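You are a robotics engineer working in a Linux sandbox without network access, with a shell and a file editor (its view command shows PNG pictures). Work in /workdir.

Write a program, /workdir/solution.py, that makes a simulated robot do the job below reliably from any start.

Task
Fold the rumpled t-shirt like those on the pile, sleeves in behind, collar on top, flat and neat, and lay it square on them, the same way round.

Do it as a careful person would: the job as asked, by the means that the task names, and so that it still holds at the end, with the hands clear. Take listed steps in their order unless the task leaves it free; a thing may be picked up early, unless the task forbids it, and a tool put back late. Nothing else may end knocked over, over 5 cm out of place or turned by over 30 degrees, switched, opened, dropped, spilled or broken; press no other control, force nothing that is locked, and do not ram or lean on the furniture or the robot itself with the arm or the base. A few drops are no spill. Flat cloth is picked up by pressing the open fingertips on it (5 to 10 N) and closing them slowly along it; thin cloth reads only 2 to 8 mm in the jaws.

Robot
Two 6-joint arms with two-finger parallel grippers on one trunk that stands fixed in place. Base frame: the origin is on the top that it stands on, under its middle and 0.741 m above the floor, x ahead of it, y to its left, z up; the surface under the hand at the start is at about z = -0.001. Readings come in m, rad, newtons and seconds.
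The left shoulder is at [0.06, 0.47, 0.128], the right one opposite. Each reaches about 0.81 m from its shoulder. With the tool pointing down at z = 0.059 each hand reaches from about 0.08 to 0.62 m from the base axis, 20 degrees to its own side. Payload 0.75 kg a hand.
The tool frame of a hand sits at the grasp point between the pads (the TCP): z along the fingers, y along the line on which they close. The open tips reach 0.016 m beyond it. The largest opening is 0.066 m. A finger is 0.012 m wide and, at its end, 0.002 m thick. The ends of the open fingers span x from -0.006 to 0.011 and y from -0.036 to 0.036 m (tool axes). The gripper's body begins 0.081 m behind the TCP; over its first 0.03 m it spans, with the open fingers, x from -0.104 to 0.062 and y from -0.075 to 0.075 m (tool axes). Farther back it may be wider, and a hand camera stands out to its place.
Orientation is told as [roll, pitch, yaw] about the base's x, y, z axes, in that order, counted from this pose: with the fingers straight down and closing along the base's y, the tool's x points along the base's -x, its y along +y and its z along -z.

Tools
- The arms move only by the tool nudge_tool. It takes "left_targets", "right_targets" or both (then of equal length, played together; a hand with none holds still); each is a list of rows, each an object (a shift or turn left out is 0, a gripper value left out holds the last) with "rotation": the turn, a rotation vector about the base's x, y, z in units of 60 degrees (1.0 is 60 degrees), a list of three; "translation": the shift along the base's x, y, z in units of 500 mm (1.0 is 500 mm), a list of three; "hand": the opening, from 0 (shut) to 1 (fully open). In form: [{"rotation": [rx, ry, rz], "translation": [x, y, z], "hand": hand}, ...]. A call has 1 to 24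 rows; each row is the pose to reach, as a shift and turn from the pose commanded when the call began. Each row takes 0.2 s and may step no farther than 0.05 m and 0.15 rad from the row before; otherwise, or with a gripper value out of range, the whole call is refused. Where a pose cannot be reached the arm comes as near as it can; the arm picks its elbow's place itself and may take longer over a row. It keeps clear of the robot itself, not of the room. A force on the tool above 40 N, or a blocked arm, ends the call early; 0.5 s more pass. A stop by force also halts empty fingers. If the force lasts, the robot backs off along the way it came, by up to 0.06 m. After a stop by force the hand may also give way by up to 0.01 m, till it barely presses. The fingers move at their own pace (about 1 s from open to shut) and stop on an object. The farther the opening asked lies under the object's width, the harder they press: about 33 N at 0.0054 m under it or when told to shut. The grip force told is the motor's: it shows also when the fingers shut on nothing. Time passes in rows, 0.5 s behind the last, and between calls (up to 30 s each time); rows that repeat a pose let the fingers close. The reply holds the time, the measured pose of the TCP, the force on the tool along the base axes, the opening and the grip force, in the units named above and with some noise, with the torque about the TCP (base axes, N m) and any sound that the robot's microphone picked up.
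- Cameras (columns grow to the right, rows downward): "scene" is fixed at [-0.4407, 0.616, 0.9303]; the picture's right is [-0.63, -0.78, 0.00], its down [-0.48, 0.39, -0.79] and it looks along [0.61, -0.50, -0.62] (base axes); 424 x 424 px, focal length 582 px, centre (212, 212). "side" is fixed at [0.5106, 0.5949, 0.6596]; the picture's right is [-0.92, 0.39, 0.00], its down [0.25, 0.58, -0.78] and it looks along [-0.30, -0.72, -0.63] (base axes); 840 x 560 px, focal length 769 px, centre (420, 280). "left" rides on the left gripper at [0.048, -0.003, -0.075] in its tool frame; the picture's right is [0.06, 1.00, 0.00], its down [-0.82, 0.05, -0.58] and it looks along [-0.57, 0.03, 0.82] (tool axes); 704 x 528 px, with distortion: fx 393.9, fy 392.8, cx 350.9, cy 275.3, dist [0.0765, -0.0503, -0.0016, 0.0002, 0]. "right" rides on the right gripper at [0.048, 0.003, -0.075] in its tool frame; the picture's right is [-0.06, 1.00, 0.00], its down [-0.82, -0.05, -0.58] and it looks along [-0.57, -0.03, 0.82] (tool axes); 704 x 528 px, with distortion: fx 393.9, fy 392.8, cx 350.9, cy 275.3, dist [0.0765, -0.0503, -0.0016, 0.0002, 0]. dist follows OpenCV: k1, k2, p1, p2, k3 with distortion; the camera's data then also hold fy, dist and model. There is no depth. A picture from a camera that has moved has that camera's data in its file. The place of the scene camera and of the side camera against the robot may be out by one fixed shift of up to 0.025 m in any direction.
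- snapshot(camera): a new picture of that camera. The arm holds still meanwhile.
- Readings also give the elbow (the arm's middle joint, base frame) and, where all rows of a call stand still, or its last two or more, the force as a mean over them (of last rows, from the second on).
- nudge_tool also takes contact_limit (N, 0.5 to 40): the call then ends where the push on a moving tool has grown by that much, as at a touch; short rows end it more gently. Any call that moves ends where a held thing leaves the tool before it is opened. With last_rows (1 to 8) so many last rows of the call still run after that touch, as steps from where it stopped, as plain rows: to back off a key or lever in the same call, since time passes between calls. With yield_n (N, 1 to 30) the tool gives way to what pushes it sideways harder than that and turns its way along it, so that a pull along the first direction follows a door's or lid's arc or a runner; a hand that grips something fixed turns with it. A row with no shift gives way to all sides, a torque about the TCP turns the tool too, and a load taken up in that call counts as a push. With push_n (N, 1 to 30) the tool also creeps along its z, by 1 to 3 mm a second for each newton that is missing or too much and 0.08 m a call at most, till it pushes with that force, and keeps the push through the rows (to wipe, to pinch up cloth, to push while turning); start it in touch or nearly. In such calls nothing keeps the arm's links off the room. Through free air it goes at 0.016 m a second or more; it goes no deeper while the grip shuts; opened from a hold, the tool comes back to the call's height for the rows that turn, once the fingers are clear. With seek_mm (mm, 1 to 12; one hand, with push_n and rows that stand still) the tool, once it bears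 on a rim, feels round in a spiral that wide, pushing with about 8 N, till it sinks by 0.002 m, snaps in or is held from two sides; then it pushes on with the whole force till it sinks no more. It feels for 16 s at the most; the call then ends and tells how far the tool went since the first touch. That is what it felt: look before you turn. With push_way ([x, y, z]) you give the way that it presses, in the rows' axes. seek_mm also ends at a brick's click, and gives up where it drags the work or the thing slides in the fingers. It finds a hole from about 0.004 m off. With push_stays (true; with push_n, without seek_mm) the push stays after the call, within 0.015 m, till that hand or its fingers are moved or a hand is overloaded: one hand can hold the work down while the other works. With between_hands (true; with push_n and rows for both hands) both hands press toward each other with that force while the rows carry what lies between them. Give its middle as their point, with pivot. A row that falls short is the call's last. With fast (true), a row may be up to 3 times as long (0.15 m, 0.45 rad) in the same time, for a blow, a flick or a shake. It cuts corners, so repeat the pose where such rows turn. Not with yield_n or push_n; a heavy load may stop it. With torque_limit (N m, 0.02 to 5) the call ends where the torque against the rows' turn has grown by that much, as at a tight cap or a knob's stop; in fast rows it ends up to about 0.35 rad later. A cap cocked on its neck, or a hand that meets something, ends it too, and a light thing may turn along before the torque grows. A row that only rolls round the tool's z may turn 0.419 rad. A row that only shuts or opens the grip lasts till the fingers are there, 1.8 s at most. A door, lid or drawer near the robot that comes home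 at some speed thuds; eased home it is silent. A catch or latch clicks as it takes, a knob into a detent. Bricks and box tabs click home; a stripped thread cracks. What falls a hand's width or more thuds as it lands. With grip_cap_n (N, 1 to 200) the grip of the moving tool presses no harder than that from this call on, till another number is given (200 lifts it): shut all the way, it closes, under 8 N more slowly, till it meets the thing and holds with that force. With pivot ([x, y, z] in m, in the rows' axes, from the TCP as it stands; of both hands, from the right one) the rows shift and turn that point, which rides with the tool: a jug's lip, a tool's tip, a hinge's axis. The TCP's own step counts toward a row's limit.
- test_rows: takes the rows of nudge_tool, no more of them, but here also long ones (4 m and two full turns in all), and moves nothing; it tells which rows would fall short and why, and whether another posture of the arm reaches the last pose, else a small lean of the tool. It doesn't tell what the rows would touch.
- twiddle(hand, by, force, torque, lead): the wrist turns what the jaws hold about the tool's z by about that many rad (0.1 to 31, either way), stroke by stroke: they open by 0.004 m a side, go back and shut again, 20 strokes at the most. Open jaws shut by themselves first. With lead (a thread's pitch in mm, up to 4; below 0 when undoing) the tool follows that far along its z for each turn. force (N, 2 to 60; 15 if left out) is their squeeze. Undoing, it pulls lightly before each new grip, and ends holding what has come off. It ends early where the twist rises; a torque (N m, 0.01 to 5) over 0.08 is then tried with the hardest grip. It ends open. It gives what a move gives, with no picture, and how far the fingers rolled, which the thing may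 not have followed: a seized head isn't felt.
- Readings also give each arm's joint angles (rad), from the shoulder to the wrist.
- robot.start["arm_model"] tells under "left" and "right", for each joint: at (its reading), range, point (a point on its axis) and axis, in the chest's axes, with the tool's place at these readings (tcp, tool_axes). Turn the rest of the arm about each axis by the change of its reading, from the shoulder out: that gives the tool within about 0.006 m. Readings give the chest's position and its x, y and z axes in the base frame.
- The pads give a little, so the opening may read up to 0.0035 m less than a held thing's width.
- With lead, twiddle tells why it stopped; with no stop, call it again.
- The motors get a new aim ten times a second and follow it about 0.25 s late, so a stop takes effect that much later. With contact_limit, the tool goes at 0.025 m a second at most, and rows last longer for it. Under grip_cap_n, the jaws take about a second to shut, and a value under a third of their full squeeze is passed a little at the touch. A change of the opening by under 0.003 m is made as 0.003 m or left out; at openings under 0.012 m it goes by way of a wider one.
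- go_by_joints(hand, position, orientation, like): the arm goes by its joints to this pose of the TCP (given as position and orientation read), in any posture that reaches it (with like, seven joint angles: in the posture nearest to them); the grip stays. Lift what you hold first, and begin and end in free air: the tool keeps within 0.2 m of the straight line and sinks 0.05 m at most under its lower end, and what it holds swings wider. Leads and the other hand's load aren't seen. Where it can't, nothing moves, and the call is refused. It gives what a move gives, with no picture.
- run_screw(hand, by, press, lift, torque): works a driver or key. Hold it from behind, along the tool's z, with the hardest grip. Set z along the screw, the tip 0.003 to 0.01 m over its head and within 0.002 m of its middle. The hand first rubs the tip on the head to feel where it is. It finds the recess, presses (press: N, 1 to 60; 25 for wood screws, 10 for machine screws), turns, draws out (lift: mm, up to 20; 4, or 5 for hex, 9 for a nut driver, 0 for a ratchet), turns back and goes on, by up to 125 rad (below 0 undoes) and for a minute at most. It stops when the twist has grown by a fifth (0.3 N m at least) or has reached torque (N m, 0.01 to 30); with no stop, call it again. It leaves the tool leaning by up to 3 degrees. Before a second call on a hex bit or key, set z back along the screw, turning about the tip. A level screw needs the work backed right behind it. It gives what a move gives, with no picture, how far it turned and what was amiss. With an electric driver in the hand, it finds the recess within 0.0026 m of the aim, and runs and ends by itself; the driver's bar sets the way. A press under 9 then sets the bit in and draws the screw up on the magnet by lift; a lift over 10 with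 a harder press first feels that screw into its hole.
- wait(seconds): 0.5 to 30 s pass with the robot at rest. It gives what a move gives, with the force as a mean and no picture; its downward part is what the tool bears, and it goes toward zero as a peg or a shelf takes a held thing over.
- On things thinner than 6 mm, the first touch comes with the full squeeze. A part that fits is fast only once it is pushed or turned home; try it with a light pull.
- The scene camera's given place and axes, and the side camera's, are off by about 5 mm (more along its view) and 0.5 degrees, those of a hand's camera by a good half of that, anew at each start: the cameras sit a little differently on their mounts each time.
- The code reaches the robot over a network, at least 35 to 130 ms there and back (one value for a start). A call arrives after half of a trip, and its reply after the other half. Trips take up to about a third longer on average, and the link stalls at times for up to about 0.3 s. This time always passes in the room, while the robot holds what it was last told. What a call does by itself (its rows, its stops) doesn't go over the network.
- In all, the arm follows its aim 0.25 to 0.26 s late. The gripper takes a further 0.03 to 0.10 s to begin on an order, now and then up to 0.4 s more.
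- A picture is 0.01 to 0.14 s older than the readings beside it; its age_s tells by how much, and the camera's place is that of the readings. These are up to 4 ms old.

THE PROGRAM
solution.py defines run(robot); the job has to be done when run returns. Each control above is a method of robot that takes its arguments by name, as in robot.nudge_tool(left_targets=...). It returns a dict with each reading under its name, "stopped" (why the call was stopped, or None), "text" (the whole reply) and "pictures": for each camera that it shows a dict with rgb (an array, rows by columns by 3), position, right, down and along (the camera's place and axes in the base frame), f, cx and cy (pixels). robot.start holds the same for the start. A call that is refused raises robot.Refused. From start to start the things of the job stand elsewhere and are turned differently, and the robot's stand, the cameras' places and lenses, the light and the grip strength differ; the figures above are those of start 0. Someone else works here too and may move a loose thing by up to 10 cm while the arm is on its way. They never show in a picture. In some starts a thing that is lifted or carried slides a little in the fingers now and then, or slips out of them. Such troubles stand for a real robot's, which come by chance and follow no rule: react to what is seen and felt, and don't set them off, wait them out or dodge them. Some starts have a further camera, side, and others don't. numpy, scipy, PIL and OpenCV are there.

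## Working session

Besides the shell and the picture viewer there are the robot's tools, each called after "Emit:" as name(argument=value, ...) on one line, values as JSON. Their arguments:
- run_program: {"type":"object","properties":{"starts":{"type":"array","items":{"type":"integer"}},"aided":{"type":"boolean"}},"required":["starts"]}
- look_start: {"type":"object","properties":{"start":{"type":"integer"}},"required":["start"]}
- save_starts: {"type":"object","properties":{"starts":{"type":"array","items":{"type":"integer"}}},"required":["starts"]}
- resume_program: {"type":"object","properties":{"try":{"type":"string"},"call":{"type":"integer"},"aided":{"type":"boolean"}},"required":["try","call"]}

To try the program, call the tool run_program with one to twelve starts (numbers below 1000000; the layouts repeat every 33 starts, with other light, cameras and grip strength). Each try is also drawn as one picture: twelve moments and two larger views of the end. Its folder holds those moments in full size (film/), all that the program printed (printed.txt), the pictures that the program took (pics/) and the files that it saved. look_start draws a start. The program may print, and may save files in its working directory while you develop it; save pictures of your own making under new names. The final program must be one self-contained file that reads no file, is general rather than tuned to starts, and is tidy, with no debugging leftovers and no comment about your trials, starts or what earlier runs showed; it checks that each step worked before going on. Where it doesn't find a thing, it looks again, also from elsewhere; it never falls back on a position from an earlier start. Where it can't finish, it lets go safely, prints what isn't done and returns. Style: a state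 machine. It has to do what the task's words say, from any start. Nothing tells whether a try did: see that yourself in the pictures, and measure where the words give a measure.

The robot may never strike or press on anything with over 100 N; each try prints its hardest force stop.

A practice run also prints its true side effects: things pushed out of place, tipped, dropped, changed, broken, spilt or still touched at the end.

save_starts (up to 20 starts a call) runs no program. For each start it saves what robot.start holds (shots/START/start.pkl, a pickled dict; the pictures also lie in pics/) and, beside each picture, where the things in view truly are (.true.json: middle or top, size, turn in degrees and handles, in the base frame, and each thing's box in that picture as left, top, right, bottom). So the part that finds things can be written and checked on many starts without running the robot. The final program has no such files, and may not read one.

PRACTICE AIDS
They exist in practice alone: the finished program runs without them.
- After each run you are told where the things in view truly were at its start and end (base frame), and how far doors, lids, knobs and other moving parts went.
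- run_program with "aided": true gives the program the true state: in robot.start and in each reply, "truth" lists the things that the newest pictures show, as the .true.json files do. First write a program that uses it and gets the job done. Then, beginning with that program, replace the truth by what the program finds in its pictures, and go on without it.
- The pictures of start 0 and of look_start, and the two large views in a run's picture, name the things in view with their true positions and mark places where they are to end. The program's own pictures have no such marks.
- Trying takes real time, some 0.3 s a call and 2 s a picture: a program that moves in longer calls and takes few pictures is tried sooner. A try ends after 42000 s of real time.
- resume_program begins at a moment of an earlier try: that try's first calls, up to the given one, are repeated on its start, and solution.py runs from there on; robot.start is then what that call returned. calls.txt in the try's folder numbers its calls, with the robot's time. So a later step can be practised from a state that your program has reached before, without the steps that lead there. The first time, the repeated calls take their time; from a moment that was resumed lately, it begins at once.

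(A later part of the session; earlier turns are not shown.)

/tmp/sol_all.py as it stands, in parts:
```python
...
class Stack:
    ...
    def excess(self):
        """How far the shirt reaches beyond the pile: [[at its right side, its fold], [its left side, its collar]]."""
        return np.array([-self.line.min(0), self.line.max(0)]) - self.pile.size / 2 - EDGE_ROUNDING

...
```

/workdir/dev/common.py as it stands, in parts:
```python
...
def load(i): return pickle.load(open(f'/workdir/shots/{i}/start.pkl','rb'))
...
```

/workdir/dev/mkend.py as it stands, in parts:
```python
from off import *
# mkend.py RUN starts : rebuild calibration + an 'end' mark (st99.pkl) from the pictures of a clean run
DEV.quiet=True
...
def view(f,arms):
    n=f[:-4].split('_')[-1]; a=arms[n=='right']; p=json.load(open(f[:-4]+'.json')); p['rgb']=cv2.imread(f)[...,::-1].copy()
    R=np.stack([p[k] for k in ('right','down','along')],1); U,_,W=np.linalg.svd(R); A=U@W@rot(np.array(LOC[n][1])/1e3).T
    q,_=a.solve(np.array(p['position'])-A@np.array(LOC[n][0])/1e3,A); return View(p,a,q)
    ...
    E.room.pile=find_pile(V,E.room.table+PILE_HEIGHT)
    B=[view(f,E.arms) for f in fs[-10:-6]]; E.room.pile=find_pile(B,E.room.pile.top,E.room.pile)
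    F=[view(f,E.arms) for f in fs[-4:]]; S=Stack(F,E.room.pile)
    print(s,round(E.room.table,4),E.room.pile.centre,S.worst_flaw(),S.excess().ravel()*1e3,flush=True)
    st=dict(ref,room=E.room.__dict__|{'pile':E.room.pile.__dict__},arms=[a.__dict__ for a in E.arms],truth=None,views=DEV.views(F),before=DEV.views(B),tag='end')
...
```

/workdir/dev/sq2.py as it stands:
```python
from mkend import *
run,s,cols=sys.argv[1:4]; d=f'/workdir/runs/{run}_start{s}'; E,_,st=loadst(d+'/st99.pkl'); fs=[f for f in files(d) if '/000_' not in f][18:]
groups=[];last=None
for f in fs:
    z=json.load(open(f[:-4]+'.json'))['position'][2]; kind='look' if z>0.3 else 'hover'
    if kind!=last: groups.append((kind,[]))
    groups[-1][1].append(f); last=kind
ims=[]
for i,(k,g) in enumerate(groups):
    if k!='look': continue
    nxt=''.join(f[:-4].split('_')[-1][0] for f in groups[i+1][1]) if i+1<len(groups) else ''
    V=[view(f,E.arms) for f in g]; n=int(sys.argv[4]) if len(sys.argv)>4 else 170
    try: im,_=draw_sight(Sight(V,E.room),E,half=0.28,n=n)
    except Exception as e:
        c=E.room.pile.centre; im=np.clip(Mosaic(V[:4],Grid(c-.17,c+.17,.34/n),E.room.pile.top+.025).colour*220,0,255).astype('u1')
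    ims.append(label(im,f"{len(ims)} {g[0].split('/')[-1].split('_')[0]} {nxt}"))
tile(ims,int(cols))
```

```bash
cd /workdir && sed -n '/^class Job/,$p' solution.py
```

```text
class Job(Eyes):
    """The state machine. Each state returns the next one, or None at the end."""

    def __init__(self, robot):
        super().__init__(robot)
        self.memory = Memory()
        self.sites = self.sight = self.match = self.fold = self.laid = None
        self.side = 1
        self.moves = self.hangs = self.pattings = 0
        self.troubles = []
        self.doubted = False
        self.correction = self.misplacement = np.zeros(4)
        self.chance = np.random.default_rng(0)

    def work(self):
        state = self.find_things
        while state is not None and self.moves < MAX_MOVES and len(self.troubles) < MAX_TROUBLES_IN_A_ROW:
            try:
                state = state()
            except (Trouble, self.robot.Refused, *SENSELESS) as trouble:
                self.troubles.append(str(trouble))
                self.moves += 1
                state = self.recover
        if state is not None:
            self.give_up()

    def give_up(self):
        print("Not done: the t-shirt does not lie neatly folded on the pile.", *self.troubles[-1:])
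        with suppress(Trouble, self.robot.Refused):
            self.withdraw()

    # -------- states that look

    def find_things(self):
        views = self.survey()
        if self.room.pile is None:
            raise Trouble("the pile is not to be seen")
        self.rate_sites()
        self.memory.ends = Sight(views, self.room).ends()
        return self.inspect

    def rate_sites(self):
        self.sites = Sites(self.arms, self.room)
        # The hands never change sides, so the way that the pile's collar points settles who takes which side.
        self.side = 1 if self.room.pile.up[0] < 0 else -1

    def search(self):
        """Look over the whole table; a shirt that is not there may have fallen on the pile."""
        views = self.overview()
        try:
            self.memory.ends = Sight(views, self.room).ends()
        except Trouble:
            return self.check_pile
        return self.inspect

    def inspect(self):
        memory = self.memory
        ends, memory.ends = memory.ends, None
        if ends is None:
            return self.search
        self.sight = self.look(ends, 0.005 + 0.004 * len(memory.folded_sides))
        memory.ends = self.sight.ends()
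        return self.follow_pile if pile_is_gone(self.sight.views, self.room.pile) else self.judge

    def follow_pile(self):
        if self.measure_pile():
            self.rate_sites()
            self.sight = Sight(self.sight.views, self.room, self.sight.height)
        return self.judge

    def judge(self):
        if self.memory.collar_way is None:
            return self.judge_open
        self.fold = Folded(self.sight, self.memory.collar_way)
        self.memory.collar_way = self.fold.frame.up
        return self.judge_sides if self.memory.folded_sides else self.judge_half

    def judge_open(self):
        memory, match = self.memory, Match(self.sight)
        self.match = match
        laid_by_sleeves = sum(match.frame.local(place)[1] > WAIST for place, _ in memory.held) == 2
        if match.seam_length > 0.08 and match.spill < 0.06 and (match.lead > 0.005 or laid_by_sleeves):
            match.face_up = match.face_up or match.shows_nape(self.sight)
            if match.face_up and match.spill < 0.03 and all(grip is not None for grip in match.waist):
                return self.halve
        elif match.sure and len(memory.held) != 1:
            # Where the print may be covered, the sleeves are taken for the same ones as before.
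            match.face_up |= all(sleeve * match.frame.local(place)[0] > 0 for place, sleeve in memory.held)
        elif memory.lowest is not None:
            return self.hang_by_lowest
        else:
            return self.spread if memory.held and memory.spreads < 3 else self.hang
        return self.straighten if all(match.sleeves) and memory.spreads < 4 else self.hang_by_sleeve

    def judge_half(self):
        fold, memory = self.fold, self.memory
        collar = [fold.length_at(s * 0.045) for s in (1, -1)]
        slack = max(fold.slack(s) for s in (1, -1))
        if abs(fold.width - 2 * ARMPIT[0]) > 0.03 or max(collar) > PACKET_LENGTH + 0.022:
            return self.start_over
        if min(collar) < PACKET_LENGTH - 0.017:
            return self.relay
        if slack < (0.012, 0.014, 0.02, 0.03, MOST_SLACK)[len(memory.tugs)]:
            return self.fold_side
        return self.tug if len(memory.tugs) < 4 else self.relay

    def judge_sides(self):
        fold, sides, width = self.fold, self.memory.folded_sides, PACKET_WIDTH + self.correction[3]
        edges = np.array([[fold.edge_at(s, v) for v in (0.03, 0.07, 0.11, 0.15, 0.18)] for s in (1, -1)])
        if len(sides) == 1:
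            return self.fold_side if abs(fold.width - ARMPIT[0] - width / 2) < 0.02 else self.start_over
        return self.stack if abs(edges.max(1).sum() - width) < 0.03 else self.start_over

    def check_pile(self):
        self.memory, self.sight = Memory(), None
        laid = self.laid = Stack(self.look_at_pile(), self.room.pile)
        if laid.bare:
            raise Trouble("the shirt is not to be seen")
        self.memory.on_pile, self.misplacement = True, laid.misplacement()
        flaw, words = laid.worst_flaw()
        if laid.face_up and (flaw < 1.5 or self.moves >= LAST_NEW_TRY):
            rounds = 2 if laid.thickness > 0.037 or abs(laid.collar_offset()) > 0.015 else 1
            if self.pattings < rounds:
                return self.pat
        # A result close to the limits is done again, but less readily the longer the job has taken.
        good_enough = np.interp(self.moves, [20, LAST_NEW_TRY], [0.82, 1.0])
        if flaw > good_enough and self.moves < LAST_NEW_TRY:
            return self.unstack
        if flaw > 1:
            print(f"Not done well: the t-shirt lies on the pile, but {words}.")
        else:
            size, edges = (100 * abs(errors).max() for errors in (laid.excess().sum(0), laid.excess()))
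            print(f"Done in {self.moves} moves: the t-shirt is within {size:.1f} cm of the pile's size and {edges:.1f} cm "
                  f"of its edges, its collar {100 * abs(laid.collar_offset()):.1f} cm from the middle.")
        return None

    # -------- states that move the shirt

    def start_over(self):
        self.memory = Memory()
        return self.hang

    def unstack(self):
        """Lift the shirt off the pile by one side, so that the other sleeve falls out; after a miss, by any spot."""
        pile = self.room.pile
        spots = self.chance.uniform(-0.07, 0.07, (2, 2)) if self.misses else [(0.06, 0.02), (-0.06, 0.02)]
        places = sorted((pile.frame(*spot) for spot in spots), key=lambda place: -norm(place))
        return self.hang_by([Corner(place, unit(pile.centre - place), 180) for place in places], None)

    def hang(self):
        """Lift the shirt by the corner that looks most like a sleeve's tip; a guess that failed once is not trusted."""
        sight, luck = self.sight, 0.004 * min(self.hangs, 3) + 0.02 * (self.misses // 2)
        if not sight.corners:
            return self.check_pile
        return self.hang_by(sorted(sight.corners, key=lambda corner: luck * self.chance.random() + min(
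            sight.flap_bend(corner), 0.0003 * (corner.angle - 60))), None if self.hangs else 1)

    def hang_by_lowest(self):
        """Whatever the shirt hung by, its lowest point was a true corner."""
        return self.hang_by(sorted(self.sight.corners, key=lambda corner: norm(corner.tip - self.memory.lowest)), 1)

    def hang_by_sleeve(self):
        """The shirt is made out, but it lies on its face, or out of reach, or only one sleeve shows."""
        for corner, sleeve in zip(self.match.named_sleeves(), (1, -1)):
            if corner and self.misses < 3:
                return self.hang_by([corner] + self.sight.corners, sleeve)
        return self.hang if self.memory.lowest is None else self.hang_by_lowest

    def hang_by(self, corners, sleeve):
        for corner in corners[:4]:
            centre = (self.sight or self.room.pile).centre
            site = self.perform(({arm: hanging(corner, centre, site, bow)}, site, cost + 3 * bow)
                                for bow in BOWS[:2] for arm in self.arms
                                for site, cost in self.sites.for_strip(arm.side, -self.side * (sleeve or 1)))
            if site:
                self.hangs += 1
                self.note_strip(site, sleeve)
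                return self.inspect
        raise Trouble("no corner of the shirt is in reach")

    def note_strip(self, site, sleeve):
        self.memory = Memory()
        self.memory.ends = [site(0, 0.12), site(0, 0.37)]
        if sleeve:
            self.memory.held = [(site.origin, sleeve)]
        else:
            self.memory.lowest = site(0, 1.3 * DIAGONAL)

    def spread(self):
        """Stretch the shirt between a corner that was held and a far one."""
        memory, sight = self.memory, self.sight
        leads = [(sight.corner_near(place, 0.06), sleeve) for place, sleeve in memory.held]
        pairs = [(lead, sleeve, other) for lead, sleeve in leads if lead for other in sight.corners
                 if norm(other.tip - lead.tip) > 0.3 and all(norm(other.tip - place) > 0.05 for place, _ in memory.held)]

        def promise(pair):
            lead, sleeve, other = pair
            line = other.tip - lead.tip
            beside_collar = len(leads) == 1 and sleeve * line @ across(sight.centre - lead.tip) > 0
            luck = 0.01 * min(self.hangs - 1, 6) * self.chance.random()
            return min(norm(line), 0.45) - 0.001 * other.angle + 0.02 * beside_collar + luck

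        for lead, sleeve, other in sorted(pairs, key=promise, reverse=True)[:3]:
            if norm(lead.grip - other.grip) > 0.34 and self.spread_by([lead, other][::sleeve], 0.4):
                return self.inspect
        return self.hang

    def spread_by(self, sleeves, least_width):
        """Lay the shirt by the corners taken for its left and its right sleeve, as seen from the front."""
        corners, memory = sleeves[::-self.side], self.memory
        if Sites.crossing(corners[0].grip, corners[1].grip) > 3:
            return None
        width = np.clip(norm(sleeves[0].grip - sleeves[1].grip) + 0.015, least_width, 0.48)
        site = self.perform((dict(zip(self.arms, spreading(corners, width, self.sight.centre, site, self.side, bow))),
                             site, cost + 3 * bow) for bow in BOWS for site, cost in self.sites.for_spread(self.side))
        if site:
            memory.held = [(site(-s * (width / 2 + 0.01), 0), s) for s in (1, -1)]
            memory.ends = [site(s * 0.12, 0.12) for s in (1, -1)]
            memory.spreads += 1
        return site

    def straighten(self):
        """Both sleeves show, but the shirt does not lie straight: lay it again by them."""
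        return self.inspect if self.spread_by(self.match.named_sleeves(), SPAN) else self.hang_by_sleeve

    def halve(self):
        """Begin to fold, allowing for how the shirt came to lie on the pile the last time."""
        self.correction = np.clip(self.correction - 0.4 * self.misplacement, -MOST_CORRECTION, MOST_CORRECTION)
        self.misplacement = np.zeros(4)
        return self.double(np.array(self.match.waist[::-self.side]), 0.0) or self.hang_by_sleeve

    def relay(self):
        """Let the doubled shirt hang once more, so that its collar and sleeves fall out."""
        self.memory.relays += 1
        if self.memory.relays > 2:
            return self.start_over
        grips = np.array([self.fold.frame(s * self.side * (self.fold.width / 2 - 0.014), 0.01) for s in (1, -1)])
        return self.double(grips, -0.2) or self.start_over

    def double(self, grips, tilt):
        """Lay the shirt doubled; if it can be done, a little aside from its site, to leave room for the first tug."""
        def options():
            for bow in BOWS:
                for site, cost in self.folding_sites(self.sites):
                    away = -np.sign(site.local(self.room.pile.centre)[0]) * across(site.up)
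                    body = site(*spaced([(0.21, 0.11), (0.16, 0), (-0.16, 0), (-0.21, 0.11), (-0.16, 0.2), (0.16, 0.2)]).T)
                    aside = Frame(site.origin + self.sites.leeway(body, away, 0.035) * away, site.up)
                    yield dict(zip(self.arms, halving(grips, tilt, aside, self.side, bow))), site, cost + 3 * bow

        site = self.perform(options())
        if site is None:
            return None
        self.memory.site, self.memory.collar_way, self.memory.tugs = site, site.up, []
        self.memory.ends = [site(s * 0.12, 0.11) for s in (1, -1)]
        return self.inspect

    @lru_cache(None)
    def folding_sites(self, sites):
        """The sites for folding, rated also by how well the packet can be taken from there to the pile."""
        rated = []
        for site, cost in sites.for_folding(self.side):
            packet = Frame(site(0, -0.015), site.up)
            holds = stacking(packet, (PACKET_WIDTH, PACKET_LENGTH), self.room.pile.frame, self.side, 0.03)
            rated.append((site, cost + 0.25 * min(effort(self.plan(dict(zip(self.arms, holds)))), 20)))
        return sorted(rated, key=lambda entry: entry[1])

    def tug(self):
        """Pull the sleeves in turn, beginning with the one that shows well and has room."""
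        fold, memory = self.fold, self.memory
        shifts = {}
        for side in (1, -1):
            tip = fold.sleeve(side).tip
            u, v = fold.frame.local(tip)
            direction = unit(fold.frame(u, (v + FLAT_SLEEVE[1]) / 2) - fold.frame(0, 0.105))
            to_site = FLAT_SLEEVE[0] - side * memory.site.local(tip)[0]
            wanted = np.clip(fold.slack(side) + 2 * fold.slack(-side) + 0.015, to_site, to_site + 0.04)
            shifts[side] = self.sites.pull(self.sight.outline, tip, direction, np.clip(wanted, 0.02, 0.095))
        first = -memory.tugs[-1] if memory.tugs else max(shifts, key=lambda s: norm(shifts[s]) - 0.7 * fold.slack(s))
        for side in (first, -first):
            if norm(shifts[side]) > 0.012 and self.perform(
                    ({arm: tugging(fold.sleeve(side), shifts[side])}, True, 0) for arm in self.arms):
                memory.tugs.append(side)
                memory.ends = [end + 0.7 * shifts[side] for end in memory.ends]
                return self.inspect
        return self.fold_side if max(fold.slack(1), fold.slack(-1)) < MOST_SLACK else self.relay

    def fold_side(self):
        fold, done, width = self.fold, self.memory.folded_sides, PACKET_WIDTH + self.correction[3]
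        sides, crease = (1, -1), width / 2
        if done:
            sides, crease = [-done[0]], width - np.mean([fold.edge_at(done[0], v) for v in (0.05, 0.1, 0.15)])
        side = self.perform(({arm: side_folding(fold, side, crease + CREASE_SLIP, len(done) + 1)}, side, 0)
                            for side in sides for arm in self.arms)
        if side is None:
            return self.start_over
        done.append(side)
        self.memory.ends = [fold.frame(*spot) for spot in (((side * 0.05, 0.11), (-side * 0.13, 0.11)),
                                                          ((-side * 0.03, 0.04), (-side * 0.03, 0.18)))[len(done) - 1]]
        return self.inspect

    def stack(self):
        """Carry the packet to the pile."""
        if not self.measure_pile():
            raise Trouble("the pile is not to be seen")
        pile, size = self.room.pile, (self.fold.width, self.fold.length)
        self.pattings = 0

        def options():
            for spare, bow in product((0, 0.006, 0.012, 0.02), BOWS):
                left, ahead, turn = self.correction[:3] * (1 - spare / 0.02)
                aim = Frame(pile.frame(left, ahead), way(heading(pile.up) + turn))
                holds = stacking(self.fold.axis(), size, aim, self.side, bow, spare)
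                yield dict(zip(self.arms, holds)), True, 3 * bow + 1000 * spare

        return self.check_pile if self.perform(options(), opening=0.03) else self.start_over

    def pat(self):
        """Pat the shirt flat and ease its collar towards the middle, keeping to one hand as far as that reaches."""
        pile, last_arm = self.room.pile, None
        slide = np.clip(-0.5 * self.laid.collar_offset(), -0.008, 0.008) * across(pile.up)
        self.pattings += 1
        for (u, v), side in product(PATS, (1, -1)):
            spot = pile.frame(*(self.misplacement[:2] + (side * u, v)))
            plans = [plan for arm in self.arms if (plan := self.plan({arm: patting(spot, pile.up, slide)}))]
            if plans:
                plan = min(plans, key=lambda found: effort(found) + (found[0].arm is not last_arm))
                last_arm = plan[0].arm
                self.press(plan)
        self.rest(self.arms)
        self.moves += 1
        return self.check_pile

    def recover(self):
        """Free the hands and look anew; after several troubles in a row, trust nothing that was known of the shirt."""
        self.withdraw()
        if self.memory.on_pile:
            return self.check_pile
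        if len(self.troubles) > 3:
            self.memory = Memory()
        return self.inspect if self.sites else self.find_things

    # -------- one move

    def perform(self, options, opening=0.02):
        """Do the easiest of some (holds, result, cost). Returns its result, or None if none is in reach."""
        plan, result, least = None, None, np.inf
        for holds, outcome, cost in options:
            candidate = self.plan(holds) if cost + 0.3 < least else None
            if cost + effort(candidate) < least:
                plan, result, least = candidate, outcome, cost + effort(candidate)
        if plan is None:
            return None
        arms = [reach.arm for reach in plan]
        self.hover(plan)
        self.doubted = self.sight and not self.doubted and not all(self.still_lies(self.sight, reach) for reach in plan)
        if self.doubted:
            raise Trouble("the shirt has been moved")
        if not self.pinch(plan):
            raise Trouble("a pinch caught no cloth")
        if not self.carry(plan):
            self.memory = Memory()
            self.set_down(arms)
            raise Trouble("the cloth slipped, or an arm was stopped")
        self.let_go(arms, opening)
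        self.rest(self.arms)
        self.moves += 1
        self.troubles = []
        return result

    def set_down(self, arms):
        """Lay the shirt on the table with a hand that still has it."""
        holding = [arm for arm in arms if self.holding([arm]) and arm.pose[0][2] > 0.06]
        if not holding:
            return
        arm = holding[0]
        self.let_go([self.other(arm)])
        self.rest([self.other(arm)])
        for site, _ in self.sites.for_strip(arm.side, -self.side):
            backwards = spaced([(*site(0, v), z) for v, z, _ in stroke(DIAGONAL - 0.01, 0.04, 0)[:SETTLING_ROWS - 2:-1]])
            plan = self.plan({arm: twisted(heading(site.up), backwards)})
            if plan:
                self.travel({arm: plan[0].joints[-1]}, hand=0.0)
                self.play({arm: [(q, 0.0) for q in plan[0].joints[:0:-1]]})
                self.note_strip(site, None)
                return


def run(robot):
    Job(robot).work()
```

```bash
cd /workdir/dev && python3 - <<'E'
s=open('mkend.py').read()
s=s.replace("B=[view(f,E.arms) for f in fs[-10:-6]]","low=[i for i,f in enumerate(fs) if json.load(open(f[:-4]+'.json'))['position'][2]<0.3][-1]\n    while json.load(open(fs[low][:-4]+'.json'))['position'][2]<0.3: low-=1\n    B=[view(f,E.arms) for f in fs[low-3:low+1]]")
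s=s.replace("S.excess().ravel()*1e3,flush","np.round(S.excess().ravel()*1e3),round(S.thickness*1e3),flush")
open('mkend.py','w').write(s)
E
nproc; for s in 825 1728 3568 4730 6368 6451 6852 5561 2274 13234 18341 25643; do echo $s; done | OMP_NUM_THREADS=1 timeout 550 xargs -P 3 -n 1 python3 mkend.py 097 2>&1 | tail -20
```

```text
2
825 -0.005 [ 0.158 -0.214] (np.float64(0.7066835885562024), 'it does not lie square on the others') [-0. -3. 18. -6.] 28
1728 -0.005 [ 0.246 -0.149] (np.float64(0.4270357497245923), 'a part of it sticks out') [ 0.  3. -3. -3.] 26
3568 -0.005 [0.074 0.207] (np.float64(0.292501816068821), 'its collar is not in the middle') [ 2.  0. -0. -2.] 28
4730 -0.005 [0.233 0.226] (np.float64(0.6000000000000001), 'it does not lie flat') [-7. -7.  1.  2.] 36
6368 -0.005 [ 0.169 -0.259] (np.float64(0.5273797489736387), 'a part of it sticks out') [  2.  11.  11. -10.] 28
6451 -0.005 [0.187 0.227] (np.float64(0.6051808457905162), 'it does not lie square on the others') [ 15. -13.  -7.   7.] 28
5561 -0.005 [0.273 0.207] (np.float64(0.6211934974703979), 'it does not lie square on the others') [-13.   6.  10. -16.] 28
6852 -0.005 [0.269 0.305] (np.float64(0.7327871582764541), 'it has not the size of the others') [  7. -17.  12.  10.] 34
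2274 -0.005 [0.13  0.222] (np.float64(0.43999999999999995), 'it does not lie flat') [ 3. -3.  2. -2.] 32
18341 -0.005 [ 0.255 -0.312] (np.float64(0.8197000982025784), 'it has not the size of the others') [ 2. -5. 18.  2.] 26
25643 -0.005 [-0.063 -0.171] (np.float64(0.4367509007709795), 'it does not lie square on the others') [ -2. -11.   5.   3.] 30
13234 -0.005 [ 0.3   -0.235] (np.float64(0.7181621291765896), 'it has not the size of the others') [14. -0.  4. -0.] 28
```

```bash
cd /workdir/dev && python3 hm.py 6 $(for s in 825 1728 3568 4730 6368 6451 6852 5561 2274 13234 18341 25643; do echo ../runs/097_start$s/st99.pkl; done)
```

```text
(no output)
```

View /workdir/pics/m.png

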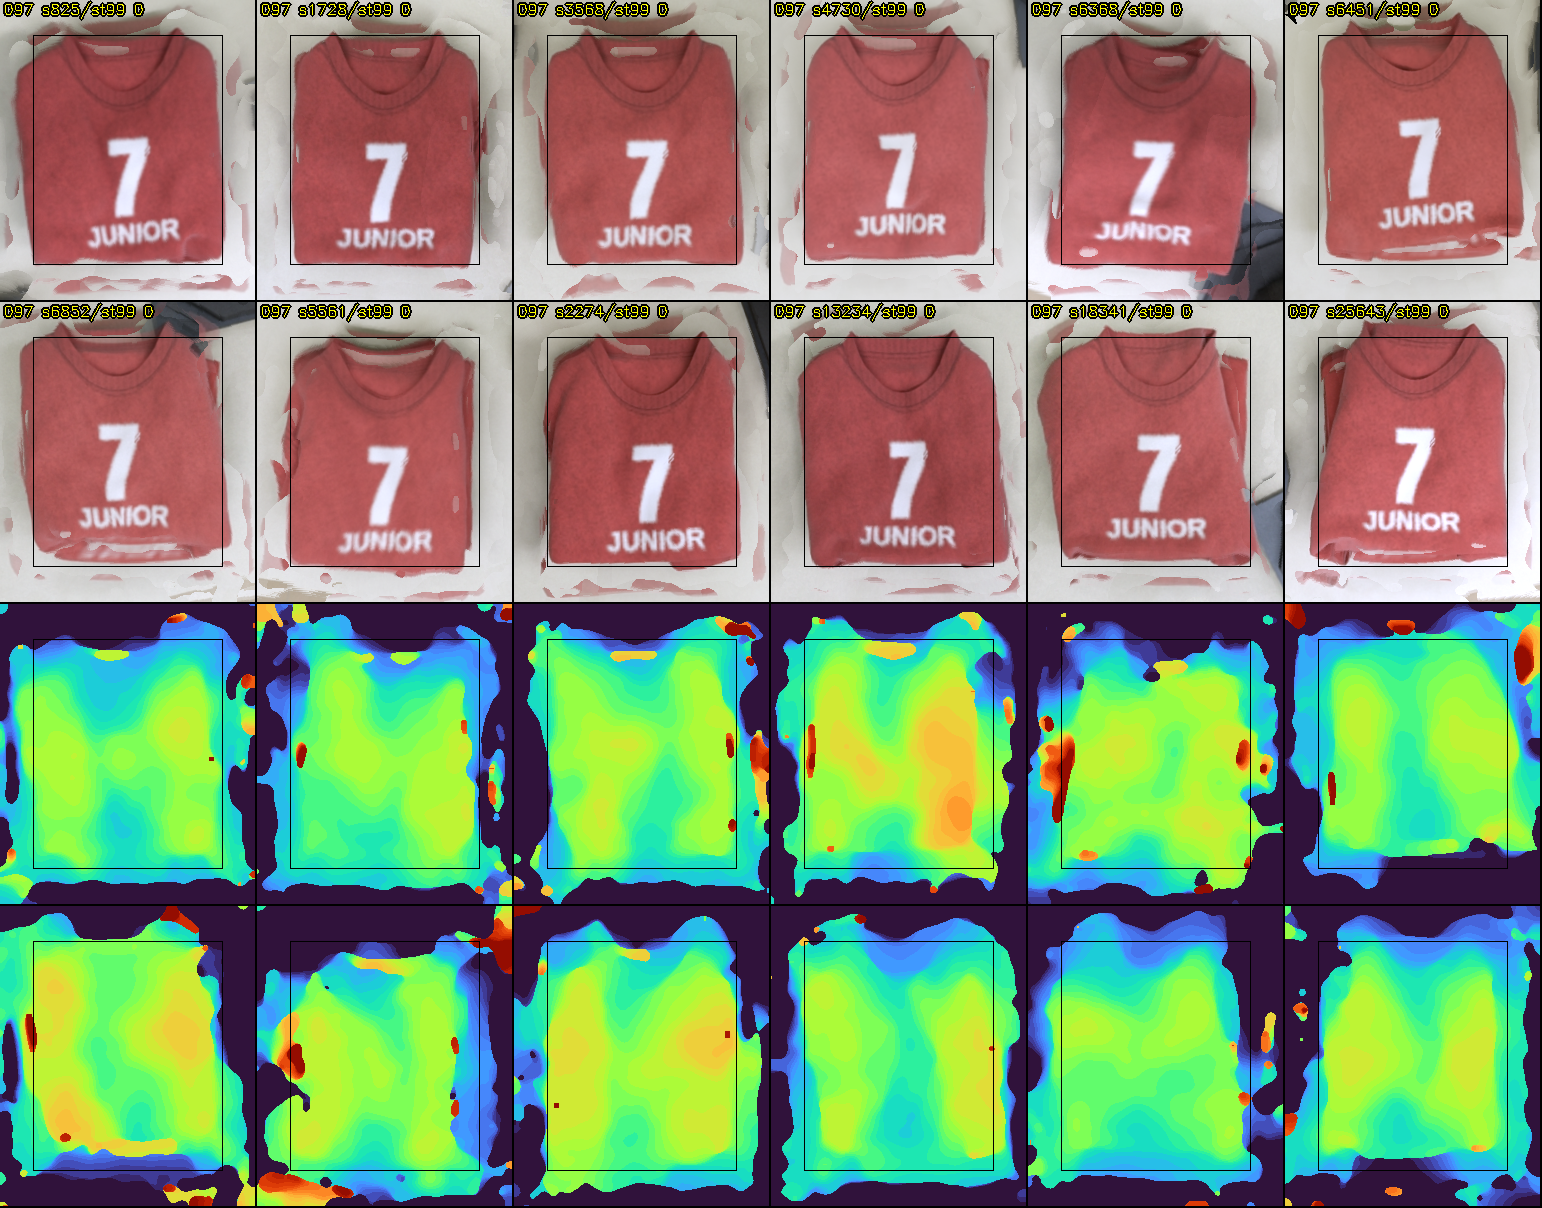

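View /workdir/runs/097_start18341/film.png

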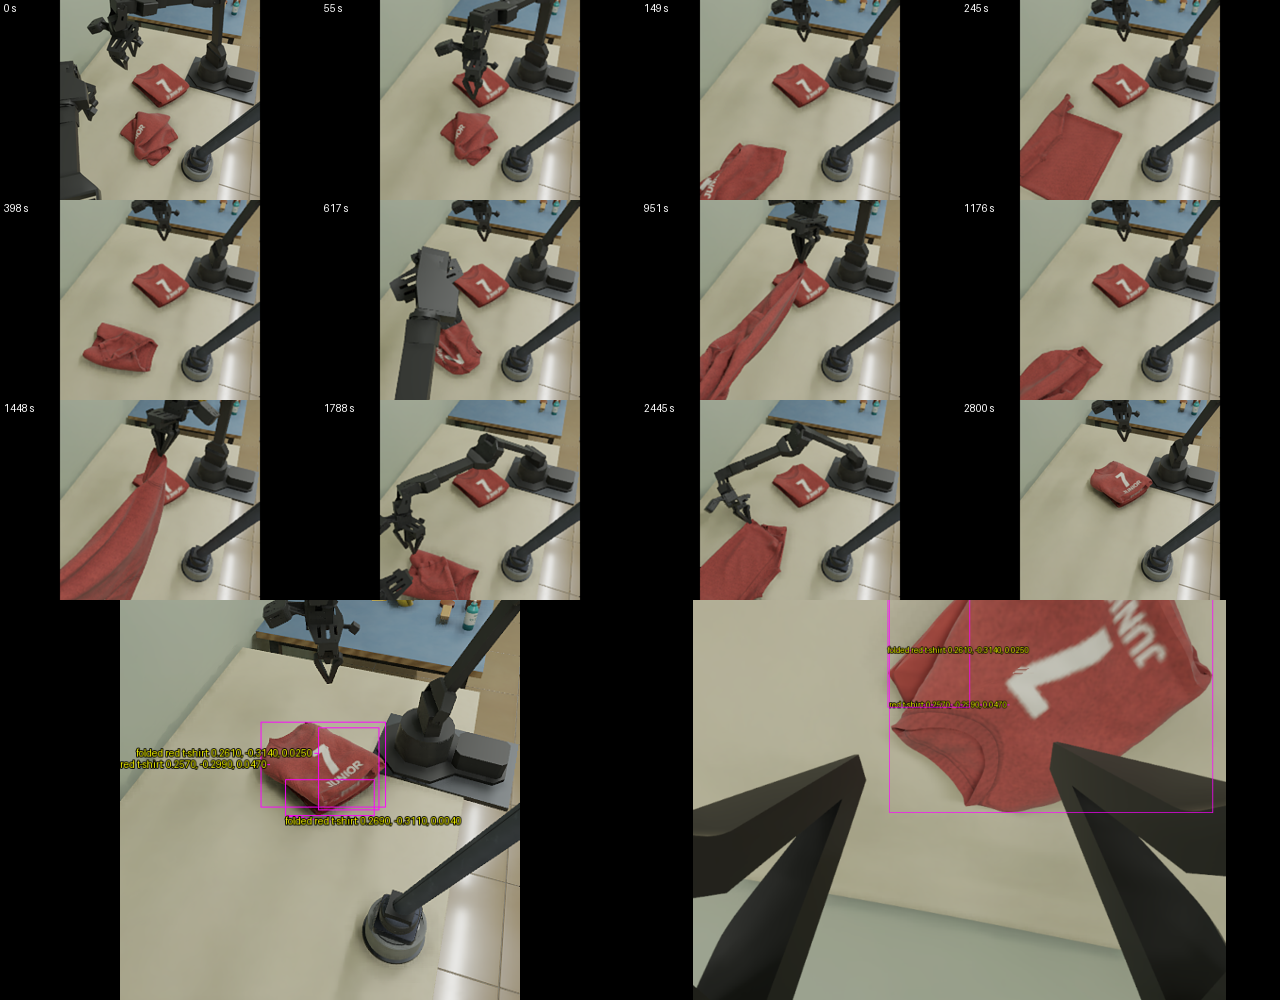

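```bash
cd /workdir/dev && python3 sq2.py 097 18341 10 150 && cp ../pics/m.png ../pics/sq_18341.png; python3 sq2.py 097 6368 10 150 && cp ../pics/m.png ../pics/sq_6368.png
```

```text
(no output)
```

View /workdir/pics/sq_18341.png

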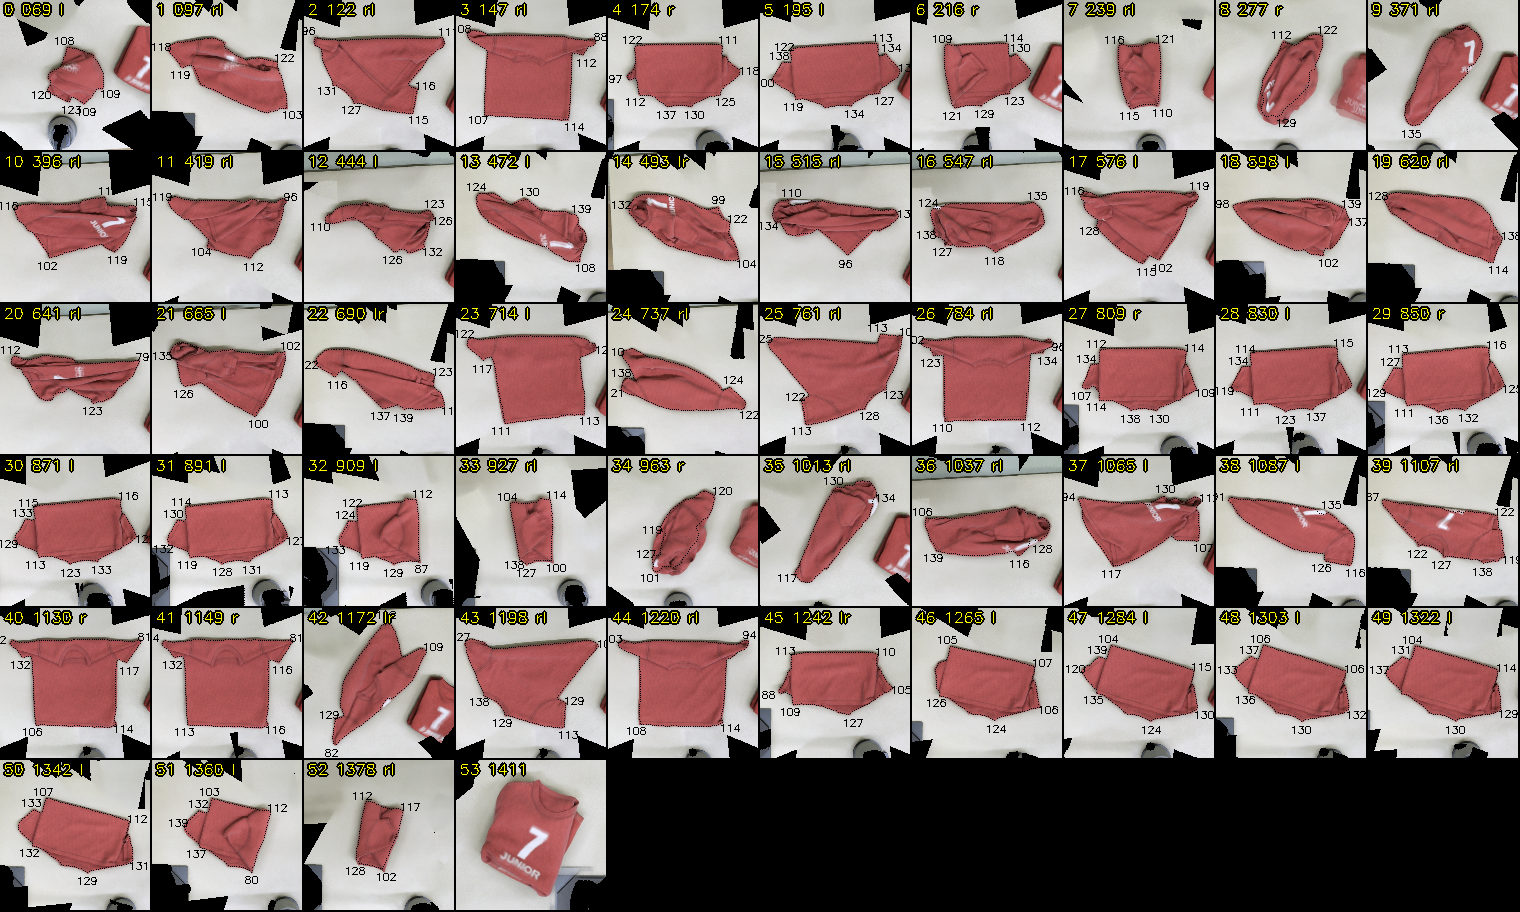

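View /workdir/pics/sq_6368.png

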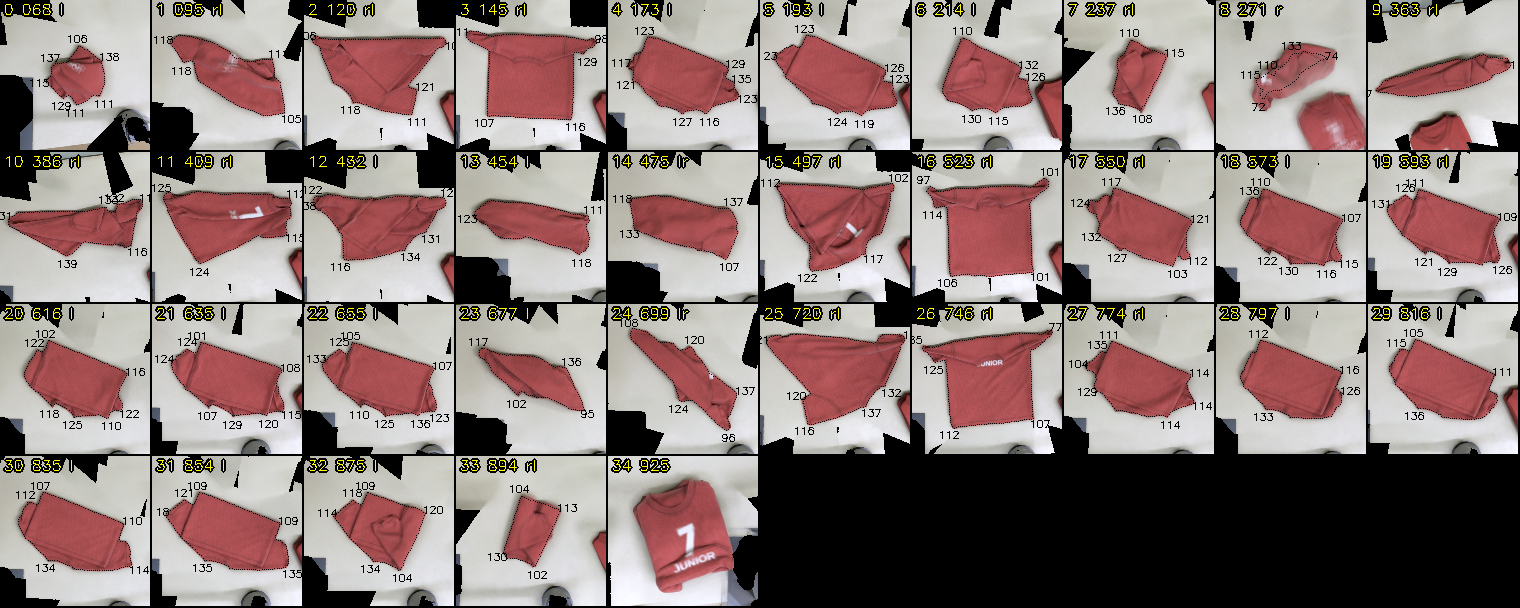

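```bash
cd /workdir/dev && for s in 825 5561 4730 13234; do python3 sq2.py 097 $s 10 150 && cp ../pics/m.png ../pics/sq_$s.png; done; python3 - <<'E'
import cv2,numpy as np
ims=[cv2.imread(f'/workdir/pics/sq_{s}.png') for s in (825,5561,4730,13234)]
W=max(i.shape[1] for i in ims)
cv2.imwrite('/workdir/pics/m.png',np.vstack([np.pad(i,((0,6),(0,W-i.shape[1]),(0,0))) for i in ims]))
E
sed -n 1130,1172p ../runs/097_start18341/calls.txt | cut -c1-200
```

```text
1130 2329.8 s nudge_tool
1131 2329.9 s snapshot
1132 2333.5 s nudge_tool
1133 2337.0 s nudge_tool
1134 2337.1 s snapshot
1135 2338.3 s nudge_tool
1136 2338.4 s snapshot
1137 2342.1 s nudge_tool
1138 2345.4 s nudge_tool
1139 2345.5 s snapshot
1140 2345.6 s snapshot
1141 2346.9 s nudge_tool
1142 2348.9 s nudge_tool
1143 2350.6 s nudge_tool
1144 2355.0 s nudge_tool
1145 2360.3 s nudge_tool
1146 2362.0 s nudge_tool
1147 2364.0 s nudge_tool
1148 2364.7 s go_by_joints
1149 2365.5 s go_by_joints
1150 2369.0 s nudge_tool
1151 2369.1 s snapshot
1152 2370.2 s nudge_tool
1153 2370.3 s snapshot
1154 2373.9 s nudge_tool
1155 2377.5 s nudge_tool
1156 2377.6 s snapshot
1157 2378.7 s nudge_tool
1158 2378.8 s snapshot
1159 2382.5 s nudge_tool
1160 2387.3 s nudge_tool
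1161 2387.3 s snapshot
1162 2387.4 s snapshot
1163 2388.7 s nudge_tool
1164 2390.7 s nudge_tool
1165 2396.2 s nudge_tool
1166 2398.4 s nudge_tool
1167 2404.0 s nudge_tool
1168 2405.7 s nudge_tool
1169 2408.3 s nudge_tool
1170 2409.0 s go_by_joints
1171 2409.8 s go_by_joints
1172 2413.4 s nudge_tool
```

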